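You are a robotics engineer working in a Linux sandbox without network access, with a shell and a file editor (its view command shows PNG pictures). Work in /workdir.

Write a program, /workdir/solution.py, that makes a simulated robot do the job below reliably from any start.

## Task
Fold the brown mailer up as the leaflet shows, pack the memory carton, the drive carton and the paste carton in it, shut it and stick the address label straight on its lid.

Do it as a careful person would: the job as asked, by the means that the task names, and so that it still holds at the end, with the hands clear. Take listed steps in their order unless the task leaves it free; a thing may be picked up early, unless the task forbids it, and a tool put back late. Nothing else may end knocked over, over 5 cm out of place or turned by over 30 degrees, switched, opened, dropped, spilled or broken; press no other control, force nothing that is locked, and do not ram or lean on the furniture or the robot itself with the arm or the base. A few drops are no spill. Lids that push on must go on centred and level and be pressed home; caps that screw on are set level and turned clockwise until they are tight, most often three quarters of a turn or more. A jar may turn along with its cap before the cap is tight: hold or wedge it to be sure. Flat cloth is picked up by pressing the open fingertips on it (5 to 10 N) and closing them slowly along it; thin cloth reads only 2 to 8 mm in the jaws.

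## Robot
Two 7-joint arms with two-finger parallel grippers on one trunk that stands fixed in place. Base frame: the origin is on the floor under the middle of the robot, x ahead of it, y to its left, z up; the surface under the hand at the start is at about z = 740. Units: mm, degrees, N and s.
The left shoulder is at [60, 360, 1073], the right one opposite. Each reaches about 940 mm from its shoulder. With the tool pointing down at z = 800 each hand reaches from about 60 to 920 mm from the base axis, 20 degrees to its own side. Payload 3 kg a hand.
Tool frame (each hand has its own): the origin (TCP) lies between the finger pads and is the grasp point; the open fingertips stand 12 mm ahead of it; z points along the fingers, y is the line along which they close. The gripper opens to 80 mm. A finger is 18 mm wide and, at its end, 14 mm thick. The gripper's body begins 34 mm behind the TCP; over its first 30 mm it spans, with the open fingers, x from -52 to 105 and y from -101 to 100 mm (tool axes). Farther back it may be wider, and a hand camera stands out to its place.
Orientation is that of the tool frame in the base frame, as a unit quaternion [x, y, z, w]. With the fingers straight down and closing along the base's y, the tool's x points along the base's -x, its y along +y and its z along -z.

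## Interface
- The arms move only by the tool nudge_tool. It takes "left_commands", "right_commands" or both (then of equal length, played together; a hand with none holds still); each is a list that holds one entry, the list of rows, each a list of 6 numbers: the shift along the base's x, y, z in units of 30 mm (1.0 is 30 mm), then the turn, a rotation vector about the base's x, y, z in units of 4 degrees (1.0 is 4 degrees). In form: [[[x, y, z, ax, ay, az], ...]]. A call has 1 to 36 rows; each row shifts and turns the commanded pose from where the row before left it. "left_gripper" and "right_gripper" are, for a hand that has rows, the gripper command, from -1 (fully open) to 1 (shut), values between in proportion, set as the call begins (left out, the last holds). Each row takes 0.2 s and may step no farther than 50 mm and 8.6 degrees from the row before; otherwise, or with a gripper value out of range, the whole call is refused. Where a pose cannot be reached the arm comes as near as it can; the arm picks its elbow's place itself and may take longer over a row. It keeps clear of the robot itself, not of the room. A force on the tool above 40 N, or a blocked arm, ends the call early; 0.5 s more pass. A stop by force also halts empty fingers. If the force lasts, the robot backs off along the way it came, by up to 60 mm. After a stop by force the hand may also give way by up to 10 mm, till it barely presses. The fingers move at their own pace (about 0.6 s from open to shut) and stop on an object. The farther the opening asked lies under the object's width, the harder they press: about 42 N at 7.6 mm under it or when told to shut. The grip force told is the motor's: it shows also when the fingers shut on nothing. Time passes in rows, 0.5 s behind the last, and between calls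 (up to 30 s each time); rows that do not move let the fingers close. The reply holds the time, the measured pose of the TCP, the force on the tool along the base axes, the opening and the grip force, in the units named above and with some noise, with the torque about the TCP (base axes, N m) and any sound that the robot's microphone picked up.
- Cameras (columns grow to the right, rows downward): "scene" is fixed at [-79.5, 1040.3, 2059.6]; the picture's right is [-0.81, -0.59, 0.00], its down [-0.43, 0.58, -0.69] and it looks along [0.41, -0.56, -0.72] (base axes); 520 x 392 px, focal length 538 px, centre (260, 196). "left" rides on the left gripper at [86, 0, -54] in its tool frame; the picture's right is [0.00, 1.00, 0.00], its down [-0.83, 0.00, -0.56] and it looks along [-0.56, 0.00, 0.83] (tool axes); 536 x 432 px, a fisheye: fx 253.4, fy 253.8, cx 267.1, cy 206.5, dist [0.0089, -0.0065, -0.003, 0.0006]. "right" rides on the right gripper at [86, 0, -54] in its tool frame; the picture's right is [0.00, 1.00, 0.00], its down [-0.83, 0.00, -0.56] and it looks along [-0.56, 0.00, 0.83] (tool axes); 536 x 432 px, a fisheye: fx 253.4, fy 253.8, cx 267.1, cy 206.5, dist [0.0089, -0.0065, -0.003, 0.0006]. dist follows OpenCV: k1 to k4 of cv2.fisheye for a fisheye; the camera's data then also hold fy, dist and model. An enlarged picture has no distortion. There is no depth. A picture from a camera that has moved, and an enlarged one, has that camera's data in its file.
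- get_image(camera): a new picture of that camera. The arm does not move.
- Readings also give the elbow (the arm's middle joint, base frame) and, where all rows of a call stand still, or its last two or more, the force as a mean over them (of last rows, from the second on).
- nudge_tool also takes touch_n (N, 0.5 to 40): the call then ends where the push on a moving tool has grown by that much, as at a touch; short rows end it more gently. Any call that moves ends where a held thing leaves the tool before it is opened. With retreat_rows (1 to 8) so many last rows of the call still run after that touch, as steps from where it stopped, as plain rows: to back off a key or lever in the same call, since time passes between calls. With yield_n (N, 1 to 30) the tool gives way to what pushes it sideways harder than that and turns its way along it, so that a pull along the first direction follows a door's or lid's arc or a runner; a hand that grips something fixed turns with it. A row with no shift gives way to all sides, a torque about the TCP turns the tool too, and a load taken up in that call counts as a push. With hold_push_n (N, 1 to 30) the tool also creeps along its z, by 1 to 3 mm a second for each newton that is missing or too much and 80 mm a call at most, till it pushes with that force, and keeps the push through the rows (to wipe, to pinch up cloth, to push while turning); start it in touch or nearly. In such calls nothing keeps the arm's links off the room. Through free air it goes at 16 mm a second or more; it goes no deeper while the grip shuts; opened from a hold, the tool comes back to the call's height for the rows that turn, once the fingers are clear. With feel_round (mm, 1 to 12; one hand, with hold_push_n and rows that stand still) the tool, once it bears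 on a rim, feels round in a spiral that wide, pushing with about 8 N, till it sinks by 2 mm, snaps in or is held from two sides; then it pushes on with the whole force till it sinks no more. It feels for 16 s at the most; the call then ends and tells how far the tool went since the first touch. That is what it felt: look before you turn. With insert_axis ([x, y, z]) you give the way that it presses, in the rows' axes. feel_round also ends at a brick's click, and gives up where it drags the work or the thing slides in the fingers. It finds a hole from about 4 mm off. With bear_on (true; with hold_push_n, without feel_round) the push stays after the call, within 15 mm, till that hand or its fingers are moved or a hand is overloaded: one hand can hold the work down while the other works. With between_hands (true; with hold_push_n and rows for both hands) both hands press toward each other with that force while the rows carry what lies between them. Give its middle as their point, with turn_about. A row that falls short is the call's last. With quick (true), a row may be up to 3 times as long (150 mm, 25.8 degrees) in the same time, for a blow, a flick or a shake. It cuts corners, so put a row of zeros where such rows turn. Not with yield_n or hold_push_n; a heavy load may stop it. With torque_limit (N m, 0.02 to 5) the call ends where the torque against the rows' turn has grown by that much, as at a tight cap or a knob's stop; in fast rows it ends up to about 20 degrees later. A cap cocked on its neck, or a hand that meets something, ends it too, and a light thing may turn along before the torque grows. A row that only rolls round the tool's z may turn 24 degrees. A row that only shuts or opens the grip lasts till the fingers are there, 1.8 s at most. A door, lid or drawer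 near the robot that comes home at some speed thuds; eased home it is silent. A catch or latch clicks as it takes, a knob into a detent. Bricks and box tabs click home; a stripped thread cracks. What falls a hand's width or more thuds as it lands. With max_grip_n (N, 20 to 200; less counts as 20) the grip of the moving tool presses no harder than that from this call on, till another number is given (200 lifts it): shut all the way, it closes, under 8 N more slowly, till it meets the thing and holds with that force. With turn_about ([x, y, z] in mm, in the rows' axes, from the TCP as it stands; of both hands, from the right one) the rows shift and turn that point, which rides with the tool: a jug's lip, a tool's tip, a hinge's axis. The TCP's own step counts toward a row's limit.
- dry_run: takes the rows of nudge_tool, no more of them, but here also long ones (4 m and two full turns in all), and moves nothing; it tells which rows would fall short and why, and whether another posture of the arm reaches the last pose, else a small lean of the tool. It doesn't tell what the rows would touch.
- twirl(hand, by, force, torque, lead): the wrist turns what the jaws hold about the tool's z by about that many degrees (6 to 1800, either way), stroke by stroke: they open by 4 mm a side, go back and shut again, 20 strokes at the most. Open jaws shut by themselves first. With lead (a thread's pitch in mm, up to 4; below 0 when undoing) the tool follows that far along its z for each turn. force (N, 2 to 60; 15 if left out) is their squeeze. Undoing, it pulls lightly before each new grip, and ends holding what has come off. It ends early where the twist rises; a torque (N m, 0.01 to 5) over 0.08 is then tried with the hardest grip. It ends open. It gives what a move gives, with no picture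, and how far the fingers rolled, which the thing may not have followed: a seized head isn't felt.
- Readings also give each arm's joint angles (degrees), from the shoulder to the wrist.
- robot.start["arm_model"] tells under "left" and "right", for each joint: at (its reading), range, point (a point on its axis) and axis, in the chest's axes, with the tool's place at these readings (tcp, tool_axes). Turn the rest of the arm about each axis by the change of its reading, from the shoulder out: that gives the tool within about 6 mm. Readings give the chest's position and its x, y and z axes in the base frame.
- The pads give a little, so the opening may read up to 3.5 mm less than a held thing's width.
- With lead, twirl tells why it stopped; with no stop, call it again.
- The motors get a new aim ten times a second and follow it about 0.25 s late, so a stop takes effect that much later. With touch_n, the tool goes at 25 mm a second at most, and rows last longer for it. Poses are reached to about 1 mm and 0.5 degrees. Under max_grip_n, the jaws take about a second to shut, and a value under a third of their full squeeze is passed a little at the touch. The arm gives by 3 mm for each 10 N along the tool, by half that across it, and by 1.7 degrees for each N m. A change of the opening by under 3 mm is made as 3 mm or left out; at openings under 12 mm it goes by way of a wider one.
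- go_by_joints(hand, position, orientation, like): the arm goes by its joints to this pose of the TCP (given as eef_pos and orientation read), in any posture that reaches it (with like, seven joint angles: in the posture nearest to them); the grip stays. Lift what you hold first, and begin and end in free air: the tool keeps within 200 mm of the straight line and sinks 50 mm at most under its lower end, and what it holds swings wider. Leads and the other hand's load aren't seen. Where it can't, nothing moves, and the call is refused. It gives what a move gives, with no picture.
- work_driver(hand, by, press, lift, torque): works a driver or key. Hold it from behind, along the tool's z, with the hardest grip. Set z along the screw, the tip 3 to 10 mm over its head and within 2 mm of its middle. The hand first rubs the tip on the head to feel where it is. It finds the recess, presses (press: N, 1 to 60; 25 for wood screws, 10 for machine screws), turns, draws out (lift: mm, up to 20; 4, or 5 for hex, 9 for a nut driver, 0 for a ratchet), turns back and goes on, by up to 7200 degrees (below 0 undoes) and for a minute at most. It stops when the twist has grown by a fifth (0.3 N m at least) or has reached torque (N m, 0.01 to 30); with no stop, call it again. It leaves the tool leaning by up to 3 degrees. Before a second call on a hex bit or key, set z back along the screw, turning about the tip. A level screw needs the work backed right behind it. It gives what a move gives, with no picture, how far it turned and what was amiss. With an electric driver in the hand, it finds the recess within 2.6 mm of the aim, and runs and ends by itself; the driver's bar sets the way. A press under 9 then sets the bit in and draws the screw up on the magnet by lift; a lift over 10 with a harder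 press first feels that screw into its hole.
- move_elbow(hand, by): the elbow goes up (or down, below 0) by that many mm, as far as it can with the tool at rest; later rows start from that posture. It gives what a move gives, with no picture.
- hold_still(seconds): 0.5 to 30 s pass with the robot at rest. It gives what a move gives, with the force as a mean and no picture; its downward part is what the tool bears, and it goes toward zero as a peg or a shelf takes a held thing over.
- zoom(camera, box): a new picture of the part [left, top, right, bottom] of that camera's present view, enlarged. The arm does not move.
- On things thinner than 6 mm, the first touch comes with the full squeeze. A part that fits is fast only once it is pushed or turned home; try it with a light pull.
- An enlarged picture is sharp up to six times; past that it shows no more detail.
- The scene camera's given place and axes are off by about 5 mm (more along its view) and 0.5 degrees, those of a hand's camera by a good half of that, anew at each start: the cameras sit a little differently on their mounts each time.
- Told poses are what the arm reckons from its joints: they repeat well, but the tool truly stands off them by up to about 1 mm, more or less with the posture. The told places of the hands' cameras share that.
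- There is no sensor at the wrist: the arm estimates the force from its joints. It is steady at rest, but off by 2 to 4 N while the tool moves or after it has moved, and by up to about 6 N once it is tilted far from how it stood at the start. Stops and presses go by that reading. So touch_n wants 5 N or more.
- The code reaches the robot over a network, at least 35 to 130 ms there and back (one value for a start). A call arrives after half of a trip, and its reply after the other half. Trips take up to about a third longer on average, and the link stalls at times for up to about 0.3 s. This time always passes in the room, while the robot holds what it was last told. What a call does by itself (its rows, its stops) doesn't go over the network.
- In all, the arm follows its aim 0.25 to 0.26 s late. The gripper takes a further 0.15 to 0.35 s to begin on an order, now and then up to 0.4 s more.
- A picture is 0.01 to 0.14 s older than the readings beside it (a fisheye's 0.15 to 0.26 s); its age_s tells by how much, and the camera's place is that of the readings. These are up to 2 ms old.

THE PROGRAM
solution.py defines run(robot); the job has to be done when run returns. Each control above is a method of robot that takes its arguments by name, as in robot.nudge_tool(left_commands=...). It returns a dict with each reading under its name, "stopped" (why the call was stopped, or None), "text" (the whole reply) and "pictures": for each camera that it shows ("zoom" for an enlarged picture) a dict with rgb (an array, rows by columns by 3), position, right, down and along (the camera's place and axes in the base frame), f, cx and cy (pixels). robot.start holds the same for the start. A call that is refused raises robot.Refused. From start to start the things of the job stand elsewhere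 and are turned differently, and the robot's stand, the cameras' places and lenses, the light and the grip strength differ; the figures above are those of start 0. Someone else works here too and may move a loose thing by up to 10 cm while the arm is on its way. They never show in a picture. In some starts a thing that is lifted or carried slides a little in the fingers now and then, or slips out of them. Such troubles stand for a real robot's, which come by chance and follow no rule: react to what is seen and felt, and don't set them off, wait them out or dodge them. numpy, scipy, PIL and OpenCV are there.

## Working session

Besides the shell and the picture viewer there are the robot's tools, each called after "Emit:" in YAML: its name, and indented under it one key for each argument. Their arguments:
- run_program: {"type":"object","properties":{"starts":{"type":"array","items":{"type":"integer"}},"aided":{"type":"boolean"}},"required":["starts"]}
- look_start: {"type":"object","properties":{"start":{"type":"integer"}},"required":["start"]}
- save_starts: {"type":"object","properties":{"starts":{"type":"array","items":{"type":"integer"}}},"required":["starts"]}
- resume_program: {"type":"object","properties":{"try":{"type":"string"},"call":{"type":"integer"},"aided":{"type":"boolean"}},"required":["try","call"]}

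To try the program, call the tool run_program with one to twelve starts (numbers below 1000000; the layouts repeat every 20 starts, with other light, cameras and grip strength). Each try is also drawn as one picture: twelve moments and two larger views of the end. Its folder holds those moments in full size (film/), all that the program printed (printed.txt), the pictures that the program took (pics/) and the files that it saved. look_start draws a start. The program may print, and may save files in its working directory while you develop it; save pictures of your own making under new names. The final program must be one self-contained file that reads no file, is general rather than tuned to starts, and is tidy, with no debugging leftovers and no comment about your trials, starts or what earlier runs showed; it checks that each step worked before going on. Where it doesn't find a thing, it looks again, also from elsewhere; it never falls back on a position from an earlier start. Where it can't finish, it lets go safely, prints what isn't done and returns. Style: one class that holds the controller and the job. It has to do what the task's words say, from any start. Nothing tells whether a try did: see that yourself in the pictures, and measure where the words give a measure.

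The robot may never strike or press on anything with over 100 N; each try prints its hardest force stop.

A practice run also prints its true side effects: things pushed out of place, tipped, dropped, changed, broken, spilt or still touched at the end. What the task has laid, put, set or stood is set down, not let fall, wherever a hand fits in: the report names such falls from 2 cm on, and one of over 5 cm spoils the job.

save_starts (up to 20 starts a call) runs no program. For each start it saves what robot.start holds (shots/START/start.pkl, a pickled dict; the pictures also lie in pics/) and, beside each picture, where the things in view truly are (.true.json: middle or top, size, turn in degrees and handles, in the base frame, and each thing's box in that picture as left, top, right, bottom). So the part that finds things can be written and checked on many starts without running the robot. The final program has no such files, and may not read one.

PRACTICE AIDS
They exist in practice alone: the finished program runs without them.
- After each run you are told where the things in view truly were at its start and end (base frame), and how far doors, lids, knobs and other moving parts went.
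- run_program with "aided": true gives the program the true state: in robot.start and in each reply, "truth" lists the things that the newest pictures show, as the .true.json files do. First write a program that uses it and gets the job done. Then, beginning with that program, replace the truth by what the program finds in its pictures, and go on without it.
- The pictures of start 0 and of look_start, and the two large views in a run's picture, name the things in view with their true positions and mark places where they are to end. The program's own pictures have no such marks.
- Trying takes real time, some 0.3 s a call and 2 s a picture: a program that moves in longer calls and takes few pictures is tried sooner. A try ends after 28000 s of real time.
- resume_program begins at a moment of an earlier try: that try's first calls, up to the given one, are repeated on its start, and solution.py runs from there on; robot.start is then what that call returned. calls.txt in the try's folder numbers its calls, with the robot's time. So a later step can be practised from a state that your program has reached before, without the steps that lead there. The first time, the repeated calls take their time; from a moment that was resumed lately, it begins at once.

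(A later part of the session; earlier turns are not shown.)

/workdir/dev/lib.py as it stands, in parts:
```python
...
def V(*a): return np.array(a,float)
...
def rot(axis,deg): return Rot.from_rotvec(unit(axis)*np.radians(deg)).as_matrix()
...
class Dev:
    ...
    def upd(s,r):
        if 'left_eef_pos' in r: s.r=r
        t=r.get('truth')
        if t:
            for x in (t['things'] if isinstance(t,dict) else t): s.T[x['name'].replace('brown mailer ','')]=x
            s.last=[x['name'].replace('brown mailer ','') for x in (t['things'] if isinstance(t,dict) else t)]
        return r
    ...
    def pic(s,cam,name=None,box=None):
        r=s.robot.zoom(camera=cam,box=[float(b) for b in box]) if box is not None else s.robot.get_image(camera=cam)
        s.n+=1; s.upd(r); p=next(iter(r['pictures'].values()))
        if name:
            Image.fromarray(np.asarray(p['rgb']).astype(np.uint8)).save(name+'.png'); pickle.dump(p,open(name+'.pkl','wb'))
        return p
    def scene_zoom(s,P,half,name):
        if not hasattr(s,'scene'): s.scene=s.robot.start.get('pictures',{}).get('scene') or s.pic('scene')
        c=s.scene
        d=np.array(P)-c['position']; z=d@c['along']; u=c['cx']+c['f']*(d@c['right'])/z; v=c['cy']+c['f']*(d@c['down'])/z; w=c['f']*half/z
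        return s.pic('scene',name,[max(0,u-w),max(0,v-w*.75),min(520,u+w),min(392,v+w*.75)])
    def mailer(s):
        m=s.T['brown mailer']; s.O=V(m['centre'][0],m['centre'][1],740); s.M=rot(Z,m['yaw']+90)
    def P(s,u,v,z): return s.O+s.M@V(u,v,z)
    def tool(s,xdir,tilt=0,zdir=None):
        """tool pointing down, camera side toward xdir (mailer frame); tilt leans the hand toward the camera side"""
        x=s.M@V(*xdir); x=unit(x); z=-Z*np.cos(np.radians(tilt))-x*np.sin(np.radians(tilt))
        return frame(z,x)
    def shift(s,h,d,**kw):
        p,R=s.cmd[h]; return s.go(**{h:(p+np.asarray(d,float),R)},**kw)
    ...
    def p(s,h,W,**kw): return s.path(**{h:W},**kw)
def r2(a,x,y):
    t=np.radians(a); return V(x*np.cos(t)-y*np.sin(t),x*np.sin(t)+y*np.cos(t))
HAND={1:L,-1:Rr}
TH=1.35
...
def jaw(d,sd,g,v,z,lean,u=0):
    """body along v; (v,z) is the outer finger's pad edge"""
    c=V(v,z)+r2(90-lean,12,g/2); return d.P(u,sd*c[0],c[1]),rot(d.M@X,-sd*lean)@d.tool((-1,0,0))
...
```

Emit:
resume_program:
  try: "016_start14"
  call: 38
  aided: true

```text
start 14: the program ran to its end; ended at 139 s after 26 calls; force stops 0; side effects: none; picture: runs/019_start14/film.png
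truly, at the start (base frame, mm): brown mailer middle [451.0, 35.0, 741.0], turned -82.0 degrees; memory carton middle [798.0, -246.0, 748.0], turned 85.0 degrees; brown mailer inside top [455.0, 36.0, 743.0], turned -82.0 degrees; drive carton middle [484.0, -247.0, 748.0], turned 158.0 degrees; paste carton middle [646.0, -228.0, 748.0], turned -40.0 degrees; address label middle [600.0, 312.0, 815.0], turned -72.0 degrees; brown mailer right inner wall middle [481.0, -169.0, 741.0], turned to 0.0 degrees (shut 90.0, open 0.0); brown mailer left lid wing middle [613.0, 172.0, 741.0], turned to 0.0 degrees (shut 90.0, open 0.0); brown mailer left back ear middle [522.0, 167.0, 741.0], turned to 0.0 degrees (shut 90.0, open 0.0); label feeder middle [639.0, 325.0, 777.0], turned -72.0 degrees; brown mailer right wall top middle [475.0, -133.0, 741.0], turned to 0.0 degrees (shut 90.0, open 0.0); brown mailer lid middle [629.0, 61.0, 741.0], turned to -0.0 degrees (shut 90.0, open 0.0); brown mailer back wall middle [541.0, 48.0, 741.0], turned to -0.0 degrees (shut 90.0, open 0.0); brown mailer tuck flap middle [713.0, 73.0, 741.0], turned to -0.0 degrees (shut 90.0, open 0.0); brown mailer right outer wall middle [470.0, -96.0, 741.0], turned to -0.0 degrees (shut 90.0, open 0.0); brown mailer left outer wall middle [432.0, 166.0, 741.0], turned to -0.0 degrees (shut 90.0, open 0.0)
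truly, at the end (base frame, mm): brown mailer middle [515.0, 36.0, 742.0], turned -76.0 degrees; brown mailer inside top [518.0, 37.0, 743.0], turned -76.0 degrees; drive carton middle [484.0, -247.0, 748.0], turned 158.0 degrees; address label middle [600.0, 312.0, 815.0], turned -72.0 degrees; brown mailer front wall middle [453.0, 20.0, 774.0], turned to 77.1 degrees (shut 90.0, open 0.0); brown mailer right front ear middle [483.0, -96.0, 773.0], turned to -0.7 degrees (shut 90.0, open 0.0); brown mailer left front ear middle [450.0, 125.0, 779.0], turned to 75.1 degrees (shut 90.0, open 0.0); brown mailer left inner wall middle [472.0, 199.0, 783.0], turned to 6.8 degrees (shut 90.0, open 0.0); brown mailer right outer wall middle [548.0, -92.0, 742.0], turned to 0.0 degrees (shut 90.0, open 0.0); brown mailer left outer wall middle [481.0, 165.0, 742.0], turned to 0.8 degrees (shut 90.0, open 0.0); brown mailer left wall top middle [473.0, 198.0, 746.0], turned to 81.3 degrees (shut 90.0, open 0.0); brown mailer right wall top middle [557.0, -128.0, 742.0], turned to 0.0 degrees (shut 90.0, open 0.0); brown mailer left back ear middle [571.0, 175.0, 742.0], turned to 1.1 degrees (shut 90.0, open 0.0); brown mailer back wall middle [602.0, 59.0, 742.0], turned to -0.0 degrees (shut 90.0, open 0.0); brown mailer right back ear middle [631.0, -57.0, 742.0], turned to 0.3 degrees (shut 90.0, open 0.0); brown mailer right inner wall middle [566.0, -164.0, 742.0], turned to -0.0 degrees (shut 90.0, open 0.0)
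truly, parts that move: brown mailer right inner wall turns from 90 (shut) to 0 (open) degrees: 0 at the start, 0 to 0 on the way, -0 at the end; brown mailer left lid wing turns from 90 (shut) to 0 (open) degrees: 0 at the start, 0 to 1.2 on the way, 1.1 at the end; brown mailer left back ear turns from 90 (shut) to 0 (open) degrees: 0 at the start, 0 to 1.2 on the way, 1.1 at the end; brown mailer right wall top turns from 90 (shut) to 0 (open) degrees: 0 at the start, 0 to 0 on the way, 0 at the end; brown mailer lid turns from 90 (shut) to 0 (open) degrees: -0 at the start, -0 to -0 on the way, 0 at the end; brown mailer back wall turns from 90 (shut) to 0 (open) degrees: -0 at the start, -0 to 0.1 on the way, -0 at the end; brown mailer tuck flap turns from 90 (shut) to 0 (open) degrees: -0 at the start, -0 to -0 on the way, -0 at the end; brown mailer right outer wall turns from 90 (shut) to 0 (open) degrees: -0 at the start, -0 to 0.3 on the way, 0 at the end
[1] lift110 t106 l(-0.7,158.5,79.2) F(-0,3,1) w0 FW=90 LFE=75 LIW=19 LOW=2 LWT=91 | M [511, 47, 742] -77 t0  
[2] free t108 l(-1.0,235.0,103.9) F(-1,0,2) w0 FW=90 LFE=75 LIW=6 LWT=44 | M [511, 48, 742] -77 t0  
[4] insert t110 l(-0.0,189.3,43.3) F(-1,1,0) w45 FW=90 LFE=75 LIW=6 LWT=44 | M [511, 48, 742] -77 t0  
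[5] fork t112 l(-0.7,180.8,55.7) F(-0,2,-1) w13 FW=90 LFE=75 LIW=9 LOW=4 LWT=58 | M [511, 47, 742] -77 t0  
[6] carry(30, 86) t113 l(-0.5,160.9,91.8) F(1,2,-0) w13 FW=90 LFE=75 LIW=11 LOW=10 LWT=73 | M [511, 48, 742] -77 t0  
[7] carry(88, 110) t116 l(0.4,80.0,122.5) F(-1,1,1) w13 FW=90 LFE=75 LIW=6 LWT=44 | M [511, 48, 742] -77 t0  
[8] rest t122 l(0.2,179.6,172.4) F(1,1,-2) w58 FW=90 LFE=75 LIW=6 LWT=44 | M [511, 48, 742] -77 t0  
[10] s1 t125 l(-0.2,138.4,66.9) F(1,3,0) w58 FW=90 LFE=75 LIW=15 LOW=7 LWT=103 | M [511, 47, 742] -77 t0  
[11] s2 t127 l(-0.4,93.2,73.5) F(-2,1,1) w58 FW=90 LFE=80 LIW=14 LOW=6 LWT=126 | M [511, 48, 742] -77 t0  
[12] s3 t128 l(-0.2,81.2,73.5) F(-0,1,1) w58 FW=90 LFE=82 LIW=14 LOW=3 LWT=127 | M [511, 48, 742] -77 t0  
[15] s4 t130 l(-0.0,86.9,63.6) F(1,0,2) w40 FW=90 LFE=82 LIW=14 LWT=129 | M [511, 48, 742] -77 t0  
[16] s5 t131 l(0.3,83.9,51.2) F(-1,0,0) w40 FW=90 LFE=85 LIW=14 LWT=138 | M [511, 48, 742] -77 t0  
[17] s6 t132 l(0.3,91.3,47.2) F(2,-1,2) w24 FW=90 LFE=87 LIW=14 LWT=141 | M [511, 48, 742] -77 t0  
[19] pinch t133 l(0.3,94.7,46.2) F(0,1,1) w2 FW=90 LFE=91 LIW=13 LWT=142 | M [511, 48, 742] -77 t0  
[21] open t136 l(-0.0,94.9,45.7) F(-0,2,1) w50 FW=90 LFE=82 LIW=12 LWT=137 | M [511, 48, 742] -77 t0  
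[22] openH t138 r(-56.4,-63.3,58.9) F(-1,0,-0) w50 FW=81 LFE=83 LIW=12 LWT=137 | M [511, 48, 741] -77 t0  
[23] up t139 l(0.9,94.9,135.8) F(-1,0,0) w50 FW=77 LFE=75 LIW=7 LWT=81 | M [515, 36, 742] -76 t0
```

```bash
cd /workdir; ls; ls runs; cat dev/lib.py; cat dev/mk.sh dev/show.sh dev/mont.py
```

```text
dev
pics
runs
shots
solution.py
start0
002_start14
003_start5
004_start14
005_start14
006_start5
007_start5
008_start5
009_start5
010_start5
011_start11
012_start14
013_start14
014_start14
015_start14
016_start14
017_start14
018_start14
019_start14
import numpy as np, json, pickle
from PIL import Image
from scipy.spatial.transform import Rotation as Rot, Slerp
np.set_printoptions(precision=1, suppress=True, linewidth=200)
L,Rr='left','right'
def V(*a): return np.array(a,float)
def unit(v): v=np.asarray(v,float); return v/np.linalg.norm(v)
def rot(axis,deg): return Rot.from_rotvec(unit(axis)*np.radians(deg)).as_matrix()
X,Y,Z=np.eye(3)
DOWN=np.array([[-1,0,0],[0,1,0],[0,0,-1.]])
def frame(z,x):
    z=unit(z); x=unit(np.asarray(x,float)-z*np.dot(x,z)); return np.column_stack([x,np.cross(z,x),z])
class Dev:
    def __init__(s,robot):
        s.robot=robot; s.r=robot.start; s.T={}; s.n=0; s.moved=(L,Rr)
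        s.upd(robot.start)
        s.cmd={h:s.pose(h) for h in (L,Rr)}
    def upd(s,r):
        if 'left_eef_pos' in r: s.r=r
        t=r.get('truth')
        if t:
            for x in (t['things'] if isinstance(t,dict) else t): s.T[x['name'].replace('brown mailer ','')]=x
            s.last=[x['name'].replace('brown mailer ','') for x in (t['things'] if isinstance(t,dict) else t)]
        return r
    def pose(s,h): return np.array(s.r[h+'_eef_pos'],float), Rot.from_quat(s.r[h+'_orientation']).as_matrix()
    def F(s,h): return np.array(s.r[h+'_contact_force'])
    def ang(s):
        ab=lambda n:''.join(w[0] for w in n.split()).upper()
        m=s.T['brown mailer']
        return ' '.join(f"{ab(n)}={s.T[n]['now']:.0f}" for n in sorted(s.last) if 'now' in s.T[n] and abs(s.T[n]['now'])>1.6)+f" | M {[int(c) for c in m['centre']]} {m['yaw']:.0f} t{m['tilt']}"
    def log(s,tag=''):
        f=lambda a,n=1:','.join(f'{x:.{n}f}' for x in a)
        print(f"[{s.n}] {tag} t{s.r['time']:.0f}", *[f"{h[0]}({f(s.loc(h))}) F({f(s.M.T@s.F(h),0)}) w{s.r[h+'_grip_width']:.0f}" for h in s.moved], s.ang() if s.T else '', (s.r['stopped'] or '')[:70], s.extra()[-110:])
    def path(s,left=None,right=None,step=25,turn=6,grip=None,tag='',**kw):
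        """lists of (p,R) waypoints, equal length for both hands"""
        W={h:w for h,w in ((L,left),(Rr,right)) if w is not None}
        n=len(next(iter(W.values()))); s.moved=tuple(W)
        rows={h:[] for h in W}; cur={h:s.cmd[h] for h in W}
        for i in range(n):
            d={h:(W[h][i][0]-cur[h][0],Rot.from_matrix(W[h][i][1]@cur[h][1].T).as_rotvec(degrees=True)) for h in W}
            k=max(1,*[int(np.ceil(max(np.linalg.norm(a)/step,np.linalg.norm(b)/turn)-1e-6)) for a,b in d.values()])
            for h in W:
                rows[h]+=[list(d[h][0]/k/30)+list(d[h][1]/k/4)]*k; cur[h]=W[h][i]
        N=len(next(iter(rows.values())))
        for i in range(0,N,36):
            a={h+'_commands':[rows[h][i:i+36]] for h in W}
            for h,g in (grip or {}).items(): a[h+'_gripper']=float(np.clip(1-g/40,-1,1))
            s.upd(s.robot.nudge_tool(**a,**kw)); s.n+=1
            if s.r['stopped']: break
        for h in W:
            err=np.linalg.norm(s.pose(h)[0]-cur[h][0]); short=s.extra()
            s.cmd[h]=s.pose(h) if s.r['stopped'] or short else cur[h]
            if not s.r['stopped'] and (short or err>12): print('  !!',h,'err',round(err,1),short[-110:])
        if tag: s.log(tag)
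        return s.r
    def go(s,left=None,right=None,**kw):
        return s.path([left] if left is not None else None,[right] if right is not None else None,**kw)
    def pic(s,cam,name=None,box=None):
        r=s.robot.zoom(camera=cam,box=[float(b) for b in box]) if box is not None else s.robot.get_image(camera=cam)
        s.n+=1; s.upd(r); p=next(iter(r['pictures'].values()))
        if name:
            Image.fromarray(np.asarray(p['rgb']).astype(np.uint8)).save(name+'.png'); pickle.dump(p,open(name+'.pkl','wb'))
        return p
    def scene_zoom(s,P,half,name):
        if not hasattr(s,'scene'): s.scene=s.robot.start.get('pictures',{}).get('scene') or s.pic('scene')
        c=s.scene
        d=np.array(P)-c['position']; z=d@c['along']; u=c['cx']+c['f']*(d@c['right'])/z; v=c['cy']+c['f']*(d@c['down'])/z; w=c['f']*half/z
        return s.pic('scene',name,[max(0,u-w),max(0,v-w*.75),min(520,u+w),min(392,v+w*.75)])
    def mailer(s):
        m=s.T['brown mailer']; s.O=V(m['centre'][0],m['centre'][1],740); s.M=rot(Z,m['yaw']+90)
    def P(s,u,v,z): return s.O+s.M@V(u,v,z)
    def tool(s,xdir,tilt=0,zdir=None):
        """tool pointing down, camera side toward xdir (mailer frame); tilt leans the hand toward the camera side"""
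        x=s.M@V(*xdir); x=unit(x); z=-Z*np.cos(np.radians(tilt))-x*np.sin(np.radians(tilt))
        return frame(z,x)
    def shift(s,h,d,**kw):
        p,R=s.cmd[h]; return s.go(**{h:(p+np.asarray(d,float),R)},**kw)
    def loc(s,h): return s.M.T@(s.pose(h)[0]-s.O)
    def extra(s):
        keep=[l for l in s.r['text'].split('\n') if not any(l.startswith(k) for k in ('time','left_','right_','chest','left joints','right joints'))]
        return ' / '.join(k for k in keep if not k.startswith(("stopped","stops so far")))[:400]
    def bear(s,h,n=15):
        s.upd(s.robot.nudge_tool(**{h+'_commands':[[[0]*6]*5]},hold_push_n=n,bear_on=True)); s.n+=1; s.cmd[h]=s.pose(h); s.moved=(h,); s.log('bear')
    def feel(s,h,d,force,step=1.5,far=20):
        d=unit(d); f0=s.F(h)
        for i in range(int(far/step)):
            s.shift(h,d*step)
            if -(s.F(h)-f0)@d>force: return True
        return False

    def p(s,h,W,**kw): return s.path(**{h:W},**kw)
def r2(a,x,y):
    t=np.radians(a); return V(x*np.cos(t)-y*np.sin(t),x*np.sin(t)+y*np.cos(t))
HAND={1:L,-1:Rr}
TH=1.35
def fw_pose(d,sd,a,r=57,v=65,lean=15):
    """hand on side sd gripping the front wall standing at angle a"""
    E=r2(a,r,0); return d.P(-56.5-E[0],sd*v,TH+E[1]), rot(d.M@Y,a-90)@d.tool((0,sd,0),lean)
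def chain_edge(a,rel,depth):
    I=V(98,TH)+r2(a,68.3,0)+r2(a+rel/2,6.8,0); ab=a+rel
    return I+(r2(ab,67.4,-TH)-V(0,depth) if ab<90 else r2(ab,67.4-depth,-TH))
def jaw(d,sd,g,v,z,lean,u=0):
    """body along v; (v,z) is the outer finger's pad edge"""
    c=V(v,z)+r2(90-lean,12,g/2); return d.P(u,sd*c[0],c[1]),rot(d.M@X,-sd*lean)@d.tool((-1,0,0))
def iw_pt(a,b,rho):
    return V(98,TH)+r2(a,68.3,0)+r2(a+(b-a)*.75,6.8,0)+r2(b,rho,-TH)
#!/bin/bash
cd /workdir/dev; cat lib.py $1 > ../solution.py
#!/bin/bash
cat $(ls -d /workdir/runs/* | tail -1)/printed.txt | cut -c1-${1:-170}
import sys,glob,os
from PIL import Image, ImageDraw
# mont.py rundir cols scale names...
d=sys.argv[1]
if d=='last': d=sorted(glob.glob('/workdir/runs/*'))[-1]
elif not os.path.isdir(d): d=glob.glob(f'/workdir/runs/{d}*')[0]
cols=int(sys.argv[2]); sc=float(sys.argv[3])
fs=[]
for n in sys.argv[4:]: fs+=sorted(glob.glob(f'{d}/{n}.png'))
ims=[Image.open(f).convert('RGB') for f in fs]
w=int(max(i.size[0] for i in ims)*sc); h=int(max(i.size[1] for i in ims)*sc)
M=Image.new('RGB',(w*cols,h*((len(ims)+cols-1)//cols)))
for k,i in enumerate(ims):
    i=i.resize((int(i.size[0]*sc),int(i.size[1]*sc)),Image.LANCZOS); ImageDraw.Draw(i).text((3,3),os.path.basename(fs[k])[:-4],fill=(255,255,0))
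    M.paste(i,((k%cols)*w,(k//cols)*h))
M.save('/tmp/z.png'); print(d,len(ims))
```

```bash
cd /workdir; cat dev/e9.py; echo -------; cat dev/e11.py; echo ------; cat dev/e7.py; cat runs/019_start14/calls.txt | tail -20
```

```text
def run(robot):
    d=Dev(robot); d.mailer(); sd=1; W,H=HAND[sd],HAND[-sd]
    RW=d.tool((-1,0,0))
    d.go(**{W:(d.P(0,192,110),d.cmd[W][1]),H:(d.P(-110,0,130),d.cmd[H][1])},step=40)
    d.go(**{W:(d.P(-95,150,120),RW),H:fw_pose(d,-sd,77,110)},grip={H:40,W:0},step=45,turn=8)
    d.p(H,[fw_pose(d,-sd,77)],step=20)
    d.p(H,[fw_pose(d,-sd,77)]*4,grip={H:0},tag='grasp')
    d.p(H,[fw_pose(d,-sd,a) for a in (83,90)],tag='upright')
    def ear(e,z=45,rho=30):
        t=np.radians(e); o=TH+9*abs(np.cos(t))+15*abs(np.sin(t))
        return d.P(-56.5+rho*np.sin(t)-o*np.cos(t),sd*(95+rho*np.cos(t)+o*np.sin(t)),z+12),RW
    d.p(W,[ear(-20,100),ear(-20)],step=30)
    d.p(W,[ear(e) for e in range(0,131,13)],step=20,tag='ear130')
    d.upd(robot.hold_still(seconds=5))
    d.p(W,[ear(110),ear(90),ear(60),ear(50),ear(50,100)],step=30,tag='rest')
    tcp=lambda E,g,u=0:(d.P(u,sd*(E[0]+14+g/2),E[1]+12),RW)
    d.p(W,[tcp(V(248,100),0),tcp(V(248,5),0)],step=40)
    arc=lambda a,r:tcp(V(169.7,TH)+r2(a,r,-TH)-V(0,.2*(a==0)),0)
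    d.p(W,[arc(0,77),arc(0,67)],step=4,tag='press')
    d.p(W,[arc(a,67.5) for a in range(5,81,5)],step=8,tag='lift80')
    d.p(W,[arc(80,85),arc(45,95)],step=20,tag='free')
    d.p(W,[tcp(V(246,60),80),tcp(V(246,12),80)],grip={W:80},step=20)
    for A in (((5,25),(20,32),(32,42),(45,50)),((60,56),(75,62),(90,70)),((90,80),(90,90))):
        d.p(W,[tcp(chain_edge(a,rel,15),80) for a,rel in A],step=15,tag=f'roll{A[-1]}')
    d.scene_zoom(d.P(-20,70,50),130,'a0')
    d.p(W,[(d.P(0,sd*94.6,70),RW)],step=8,tag='down1')
    d.p(W,[(d.P(0,sd*94.6,45),RW)],step=8,tag='down2')
    d.pic(W,'a1')
    for g in (50,30,18):
        d.p(W,[d.cmd[W]]*3,grip={W:g},tag=f'pinch{g}')
    d.p(W,[d.cmd[W]]*4,grip={W:0},tag='pinch0')
    d.pic(W,'a2')
    d.p(W,[d.cmd[W]]*4,grip={W:50},tag='open')
    d.p(H,[d.cmd[H]]*4,grip={H:50},tag='openH')
    d.shift(W,V(0,0,90),tag='up')
    d.pic(W,'a3'); d.scene_zoom(d.P(-20,70,50),130,'a4')
-------
def run(robot):
    d=Dev(robot); d.mailer(); sd=1; W,H=HAND[sd],HAND[-sd]
    RW=d.tool((-1,0,0)); J=lambda *a:jaw(d,sd,*a)
    tcp=lambda E:(d.P(0,sd*(E[0]+14),E[1]+12),RW)
    arc=lambda a,r:tcp(V(167.5,TH)+r2(a,r,-TH))
    d.p(W,[arc(a,69.5) for a in range(85,111,5)],step=8,tag='lift110')
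    d.p(W,[arc(110,90),arc(60,105)],step=25,tag='free')
    d.p(W,[J(45,228,72,22)],grip={W:45})
    d.p(W,[J(45,205,24,22)],step=15,tag='insert')
    d.p(W,[J(13,*iw_pt(0,75,37),25)]*3,grip={W:13},step=10,tag='fork')
    for A in (((15,80),(30,86)),((50,95),(70,103),(88,110))):
        d.p(W,[J(13,*iw_pt(a,b,37),102-b) for a,b in A],step=12,tag=f'carry{A[-1]}')
    d.upd(robot.hold_still(seconds=3))
    d.p(W,[J(58,*iw_pt(70,95,37),5),J(58,*iw_pt(45,70,37),25),J(58,200,150,25)],grip={W:58},step=20,tag='rest')
    d.p(W,[J(58,235,90,40),J(58,215,45,45)],step=25)
    d.p(W,[J(58,150,38,45)],step=12,tag='s1')
    d.p(W,[J(58,124,44,42),J(58,112,49,30)],step=10,tag='s2')
    d.p(W,[J(58,104,52,20)],step=10,tag='s3')
    d.scene_zoom(d.P(-20,70,50),110,'a0')
    d.p(W,[J(40,104,48,10)],grip={W:40},step=8,tag='s4')
    d.p(W,[J(40,103,38,3)],step=8,tag='s5')
    d.p(W,[J(24,103,35,0)],grip={W:24},step=8,tag='s6')
    d.pic(W,'a1')
    d.p(W,[J(10,99.6,34,0)]*4,grip={W:0},tag='pinch')
    d.pic(W,'a2')
    d.p(W,[d.cmd[W]]*4,grip={W:50},tag='open')
    d.p(H,[d.cmd[H]]*4,grip={H:50},tag='openH')
    d.shift(W,V(0,0,90),tag='up')
    d.pic(W,'a3'); d.scene_zoom(d.P(-20,70,50),110,'a4')
------
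def run(robot):
    d=Dev(robot); d.mailer(); H,W=L,Rr
    RH=d.tool((0,1,0)); RW=d.tool((0,-1,0))
    v=65
    d.go(**{H:(d.P(0,192,70),RH),W:(d.P(-148,v,70),RW)},grip={W:0,H:66},step=45,turn=8)
    d.go(**{H:(d.P(0,192,16),RH),W:(d.P(-148,v,17),RW)},step=20); d.bear(H,30)
    def fw(a,r):
        E=r2(a,r,-TH); return d.P(-56.5-E[0]-14,v,TH+E[1]+12-.2*(a==0)),RW
    d.p(W,[fw(0,76),fw(0,64)],step=4,tag='press')
    for A in ((4,8,12,16,20),(25,30,35,40,45),range(50,91,5),range(95,121,5)):
        d.p(W,[fw(a,np.interp(a,[0,40,70],[64,65,66.5])) for a in A],step=8,tag=f'a{A[-1]}')
    d.p(W,[fw(120,80),fw(110,110)],step=8,tag='free')
    d.upd(robot.hold_still(seconds=5)); d.log('5s')
    v=-112; Ln=219.8-56.5+3
    def bw(a,r):
        E=r2(a,r,-TH); return d.P(56.5+E[0]+14,v,TH+E[1]+12-.2*(a==0)),RW
    d.p(W,[(d.P(-20,v,130),RW),(d.P(56.5+Ln+22,v,60),RW),(d.P(56.5+Ln+22,v,17),RW)],step=40)
    d.p(W,[bw(0,Ln+7),bw(0,Ln-12)],step=4,tag='press')
    for A in ((2,4,6,8,10),(15,20,25),(30,35,40,45),range(50,71,5),range(75,101,5),range(105,131,5)):
        d.p(W,[bw(a,np.interp(a,[0,30,90],[Ln-12,Ln-11,Ln-7])) for a in A],step=15,tag=f'a{A[-1]}')
    d.scene_zoom(d.P(0,0,60),230,'a0')
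    d.p(W,[bw(130,Ln+15)],step=8)
    d.shift(W,d.M@V(0,-80,30),tag='free')
    d.scene_zoom(d.P(0,0,60),230,'a1')
45 115.5 s nudge_tool
46 119.1 s hold_still
47 121.8 s nudge_tool
48 123.4 s nudge_tool
49 125.1 s nudge_tool
50 126.7 s nudge_tool
51 127.8 s nudge_tool
52 127.9 s get_image
53 128.0 s zoom
54 129.6 s nudge_tool
55 130.6 s nudge_tool
56 131.5 s nudge_tool
57 131.6 s get_image
58 133.2 s nudge_tool
59 133.2 s get_image
60 135.6 s nudge_tool
61 137.7 s nudge_tool
62 139.1 s nudge_tool
63 139.1 s get_image
64 139.4 s zoom
```

View /workdir/start0/pics/000_scene.png

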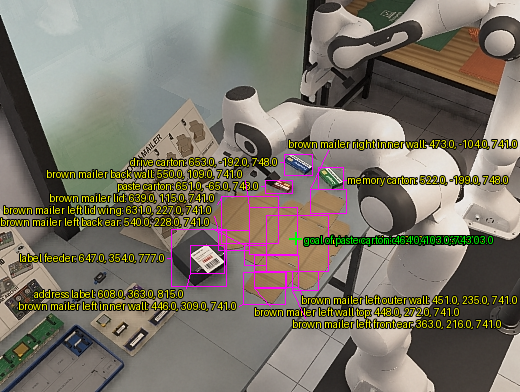

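View /workdir/dev/blank_ortho.png

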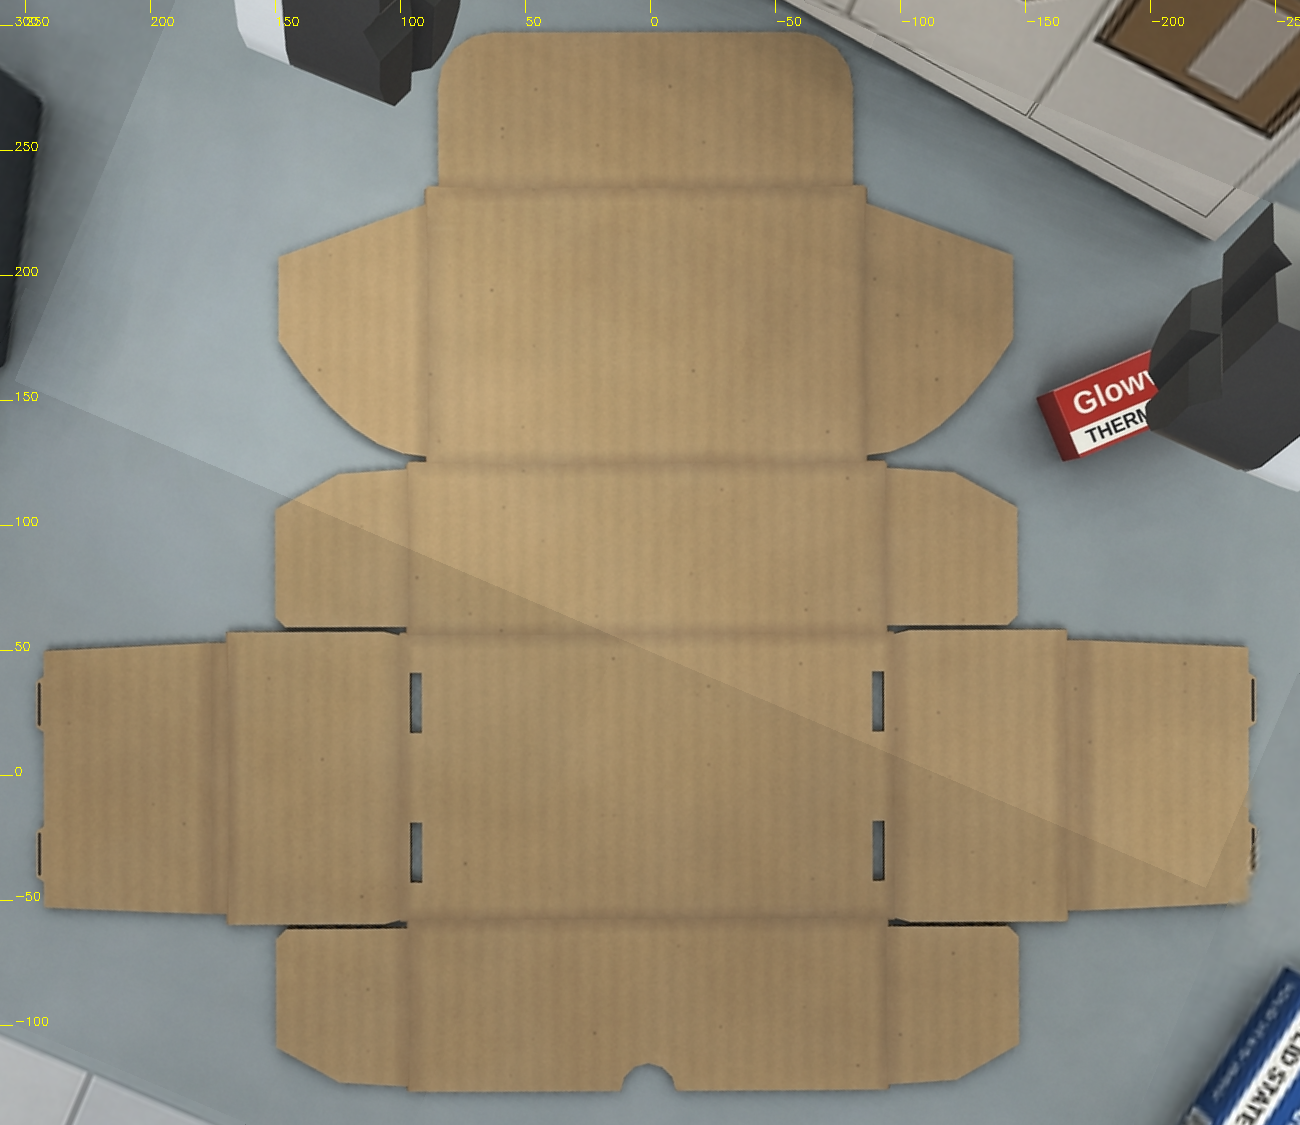

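```bash
cd /workdir; cat runs/019_start14/printed.txt | cut -c1-200; python3 -c "
import json
t=json.load(open('shots/14/pics/000_scene.true.json'))
t=t['things'] if isinstance(t,dict) else t
for x in t: print(json.dumps(x)[:420])
"; ls pics | head -30
```

```text
[1] lift110 t106 l(-0.7,158.5,79.2) F(-0,3,1) w0 FW=90 LFE=75 LIW=19 LOW=2 LWT=91 | M [511, 47, 742] -77 t0  
[2] free t108 l(-1.0,235.0,103.9) F(-1,0,2) w0 FW=90 LFE=75 LIW=6 LWT=44 | M [511, 48, 742] -77 t0  
[4] insert t110 l(-0.0,189.3,43.3) F(-1,1,0) w45 FW=90 LFE=75 LIW=6 LWT=44 | M [511, 48, 742] -77 t0  
[5] fork t112 l(-0.7,180.8,55.7) F(-0,2,-1) w13 FW=90 LFE=75 LIW=9 LOW=4 LWT=58 | M [511, 47, 742] -77 t0  
[6] carry(30, 86) t113 l(-0.5,160.9,91.8) F(1,2,-0) w13 FW=90 LFE=75 LIW=11 LOW=10 LWT=73 | M [511, 48, 742] -77 t0  
[7] carry(88, 110) t116 l(0.4,80.0,122.5) F(-1,1,1) w13 FW=90 LFE=75 LIW=6 LWT=44 | M [511, 48, 742] -77 t0  
[8] rest t122 l(0.2,179.6,172.4) F(1,1,-2) w58 FW=90 LFE=75 LIW=6 LWT=44 | M [511, 48, 742] -77 t0  
[10] s1 t125 l(-0.2,138.4,66.9) F(1,3,0) w58 FW=90 LFE=75 LIW=15 LOW=7 LWT=103 | M [511, 47, 742] -77 t0  
[11] s2 t127 l(-0.4,93.2,73.5) F(-2,1,1) w58 FW=90 LFE=80 LIW=14 LOW=6 LWT=126 | M [511, 48, 742] -77 t0  
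[12] s3 t128 l(-0.2,81.2,73.5) F(-0,1,1) w58 FW=90 LFE=82 LIW=14 LOW=3 LWT=127 | M [511, 48, 742] -77 t0  
[15] s4 t130 l(-0.0,86.9,63.6) F(1,0,2) w40 FW=90 LFE=82 LIW=14 LWT=129 | M [511, 48, 742] -77 t0  
[16] s5 t131 l(0.3,83.9,51.2) F(-1,0,0) w40 FW=90 LFE=85 LIW=14 LWT=138 | M [511, 48, 742] -77 t0  
[17] s6 t132 l(0.3,91.3,47.2) F(2,-1,2) w24 FW=90 LFE=87 LIW=14 LWT=141 | M [511, 48, 742] -77 t0  
[19] pinch t133 l(0.3,94.7,46.2) F(0,1,1) w2 FW=90 LFE=91 LIW=13 LWT=142 | M [511, 48, 742] -77 t0  
[21] open t136 l(-0.0,94.9,45.7) F(-0,2,1) w50 FW=90 LFE=82 LIW=12 LWT=137 | M [511, 48, 742] -77 t0  
[22] openH t138 r(-56.4,-63.3,58.9) F(-1,0,-0) w50 FW=81 LFE=83 LIW=12 LWT=137 | M [511, 48, 741] -77 t0  
[23] up t139 l(0.9,94.9,135.8) F(-1,0,0) w50 FW=77 LFE=75 LIW=7 LWT=81 | M [515, 36, 742] -76 t0  
{"name": "brown mailer", "centre": [451.0, 35.0, 741.0], "size": [196.0, 113.0, 3.0], "yaw": -82.0, "tilt": 0, "foot_top_z": [740.0, 743.0], "box": [225, 222, 326, 291]}
{"name": "memory carton", "centre": [798.0, -246.0, 748.0], "size": [85.0, 46.0, 16.0], "yaw": 85.0, "tilt": 0, "foot_top_z": [740.0, 756.0], "box": [192, 151, 229, 171]}
{"name": "brown mailer inside", "top": [455.0, 36.0, 743.0], "size": [152.0, 86.0], "yaw": -82.0}
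{"name": "drive carton", "centre": [484.0, -247.0, 748.0], "size": [98.0, 40.0, 16.0], "yaw": 158.0, "tilt": 0, "foot_top_z": [740.0, 756.0], "box": [307, 175, 352, 201]}
{"name": "paste carton", "centre": [646.0, -228.0, 748.0], "size": [90.0, 28.0, 17.0], "yaw": -40.0, "tilt": 0, "foot_top_z": [740.0, 757.0], "box": [248, 164, 273, 187]}
{"name": "address label", "centre": [600.0, 312.0, 815.0], "size": [60.0, 85.0, 0.0], "yaw": -72.0, "tilt": 0, "foot_top_z": [814.0, 816.0], "box": [52, 253, 129, 285]}
{"name": "brown mailer right inner wall", "centre": [481.0, -169.0, 741.0], "handles": [[484.0, -195.0, 741.0]], "moves": "turns", "axis": [-0.99, -0.14, 0.0], "pivot": [476.0, -136.0, 741.0], "now": 0.0, "shut_open": [90.0, 0.0], "box": [285, 193, 343, 215]}
{"name": "brown mailer left lid wing", "centre": [613.0, 172.0, 741.0], "handles": [[620.0, 199.0, 741.0]], "moves": "turns", "axis": [0.99, 0.14, 0.0], "pivot": [615.0, 146.0, 741.0], "now": 0.0, "shut_open": [90.0, 0.0], "box": [130, 250, 190, 276]}
{"name": "brown mailer left back ear", "centre": [522.0, 167.0, 741.0], "handles": [[516.0, 185.0, 741.0]], "moves": "turns", "axis": [0.99, 0.14, 0.0], "pivot": [528.0, 142.0, 741.0], "now": 0.0, "shut_open": [90.0, 0.0], "box": [183, 265, 224, 291]}
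{"name": "label feeder", "centre": [639.0, 325.0, 777.0], "size": [120.0, 118.0, 75.0], "yaw": -72.0, "tilt": 0, "foot_top_z": [740.0, 815.0], "box": [2, 241, 122, 338]}
{"name": "brown mailer right wall top", "centre": [475.0, -133.0, 741.0], "moves": "turns", "axis": [-0.99, -0.14, 0.0], "pivot": [475.0, -130.0, 741.0], "now": 0.0, "shut_open": [90.0, 0.0], "box": [284, 206, 336, 217]}
{"name": "brown mailer lid", "centre": [629.0, 61.0, 741.0], "moves": "turns", "axis": [0.14, -0.99, 0.0], "pivot": [574.0, 53.0, 741.0], "now": -0.0, "shut_open": [90.0, 0.0], "box": [136, 208, 235, 263]}
{"name": "brown mailer back wall", "centre": [541.0, 48.0, 741.0], "moves": "turns", "axis": [0.14, -0.99, 0.0], "pivot": [507.0, 43.0, 741.0], "now": -0.0, "shut_open": [90.0, 0.0], "box": [189, 216, 269, 274]}
{"name": "brown mailer tuck flap", "centre": [713.0, 73.0, 741.0], "handles": [[736.0, 76.0, 741.0]], "moves": "turns", "axis": [0.14, -0.99, 0.0], "pivot": [683.0, 68.0, 741.0], "now": -0.0, "shut_open": [90.0, 0.0], "box": [114, 205, 184, 249]}
{"name": "brown mailer right outer wall", "centre": [470.0, -96.0, 741.0], "moves": "turns", "axis": [-0.99, -0.14, 0.0], "pivot": [465.0, -62.0, 741.0], "now": -0.0, "shut_open": [90.0, 0.0], "box": [270, 207, 337, 233]}
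{"name": "brown mailer left outer wall", "centre": [432.0, 166.0, 741.0], "moves": "turns", "axis": [0.99, 0.14, 0.0], "pivot": [437.0, 132.0, 741.0], "now": -0.0, "shut_open": [90.0, 0.0], "box": [204, 275, 292, 318]}
```

```bash
cd /workdir; cat > dev/e12.py <<'E'
def hold_iw(d,sd,a,b,rho):
    c=V(98,TH)+r2(a,68.3,0)+r2(a+(b-a)*.75,6.8,0)+r2(b,rho,0)
    return d.P(0,sd*c[0],c[1]),rot(d.M@X,-sd*(90-b))@d.tool((-1,0,0))
def run(robot):
    d=Dev(robot); d.mailer(); sd=1; W,H=HAND[sd],HAND[-sd]
    J=lambda *a:jaw(d,sd,*a); G=lambda a,b:hold_iw(d,sd,a,b,52)
    d.p(W,[G(2,68)]*3,grip={W:20},step=10,tag='fork')
    d.p(W,[G(2,68)]*3,grip={W:0},step=10,tag='grasp')
    for A in (((12,74),(24,80),(35,86)),((50,95),(60,99),(70,103)),((80,107),(91,110))):
        d.p(W,[G(a,b) for a,b in A],step=12,tag=f'carry{A[-1]}')
    d.upd(robot.hold_still(seconds=4))
    d.scene_zoom(d.P(-20,70,50),110,'a0')
    d.p(W,[G(75,100),G(60,88),G(52,82)],step=15,tag='back')
    d.p(W,[G(52,82)]*3,grip={W:58},tag='open')
    d.p(W,[hold_iw(d,sd,52,82,100)],step=25,tag='rest')
    d.p(W,[J(58,240,120,35),J(58,215,50,45)],step=30)
    d.p(W,[J(58,150,38,45)],step=12,tag='s1')
    d.p(W,[J(58,124,44,42),J(58,112,49,30)],step=10,tag='s2')
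    d.p(W,[J(58,104,52,20)],step=10,tag='s3')
    d.scene_zoom(d.P(-20,70,50),110,'a1')
    d.p(W,[J(40,103,48,10)],grip={W:40},step=8,tag='s4')
    d.p(W,[J(40,101,38,3)],step=8,tag='s5')
    d.p(W,[J(24,101,35,0)],grip={W:24},step=8,tag='s6')
    d.pic(W,'a2')
    d.p(W,[J(10,99.6,34,0)]*4,grip={W:0},tag='pinch')
    d.pic(W,'a3')
    d.p(W,[d.cmd[W]]*4,grip={W:50},tag='open')
    d.p(H,[d.cmd[H]]*4,grip={H:50},tag='openH')
    d.shift(W,V(0,0,90),tag='up')
    d.pic(W,'a4'); d.scene_zoom(d.P(-20,70,50),110,'a5')
E
dev/mk.sh e12.py
```

```text
(no output)
```

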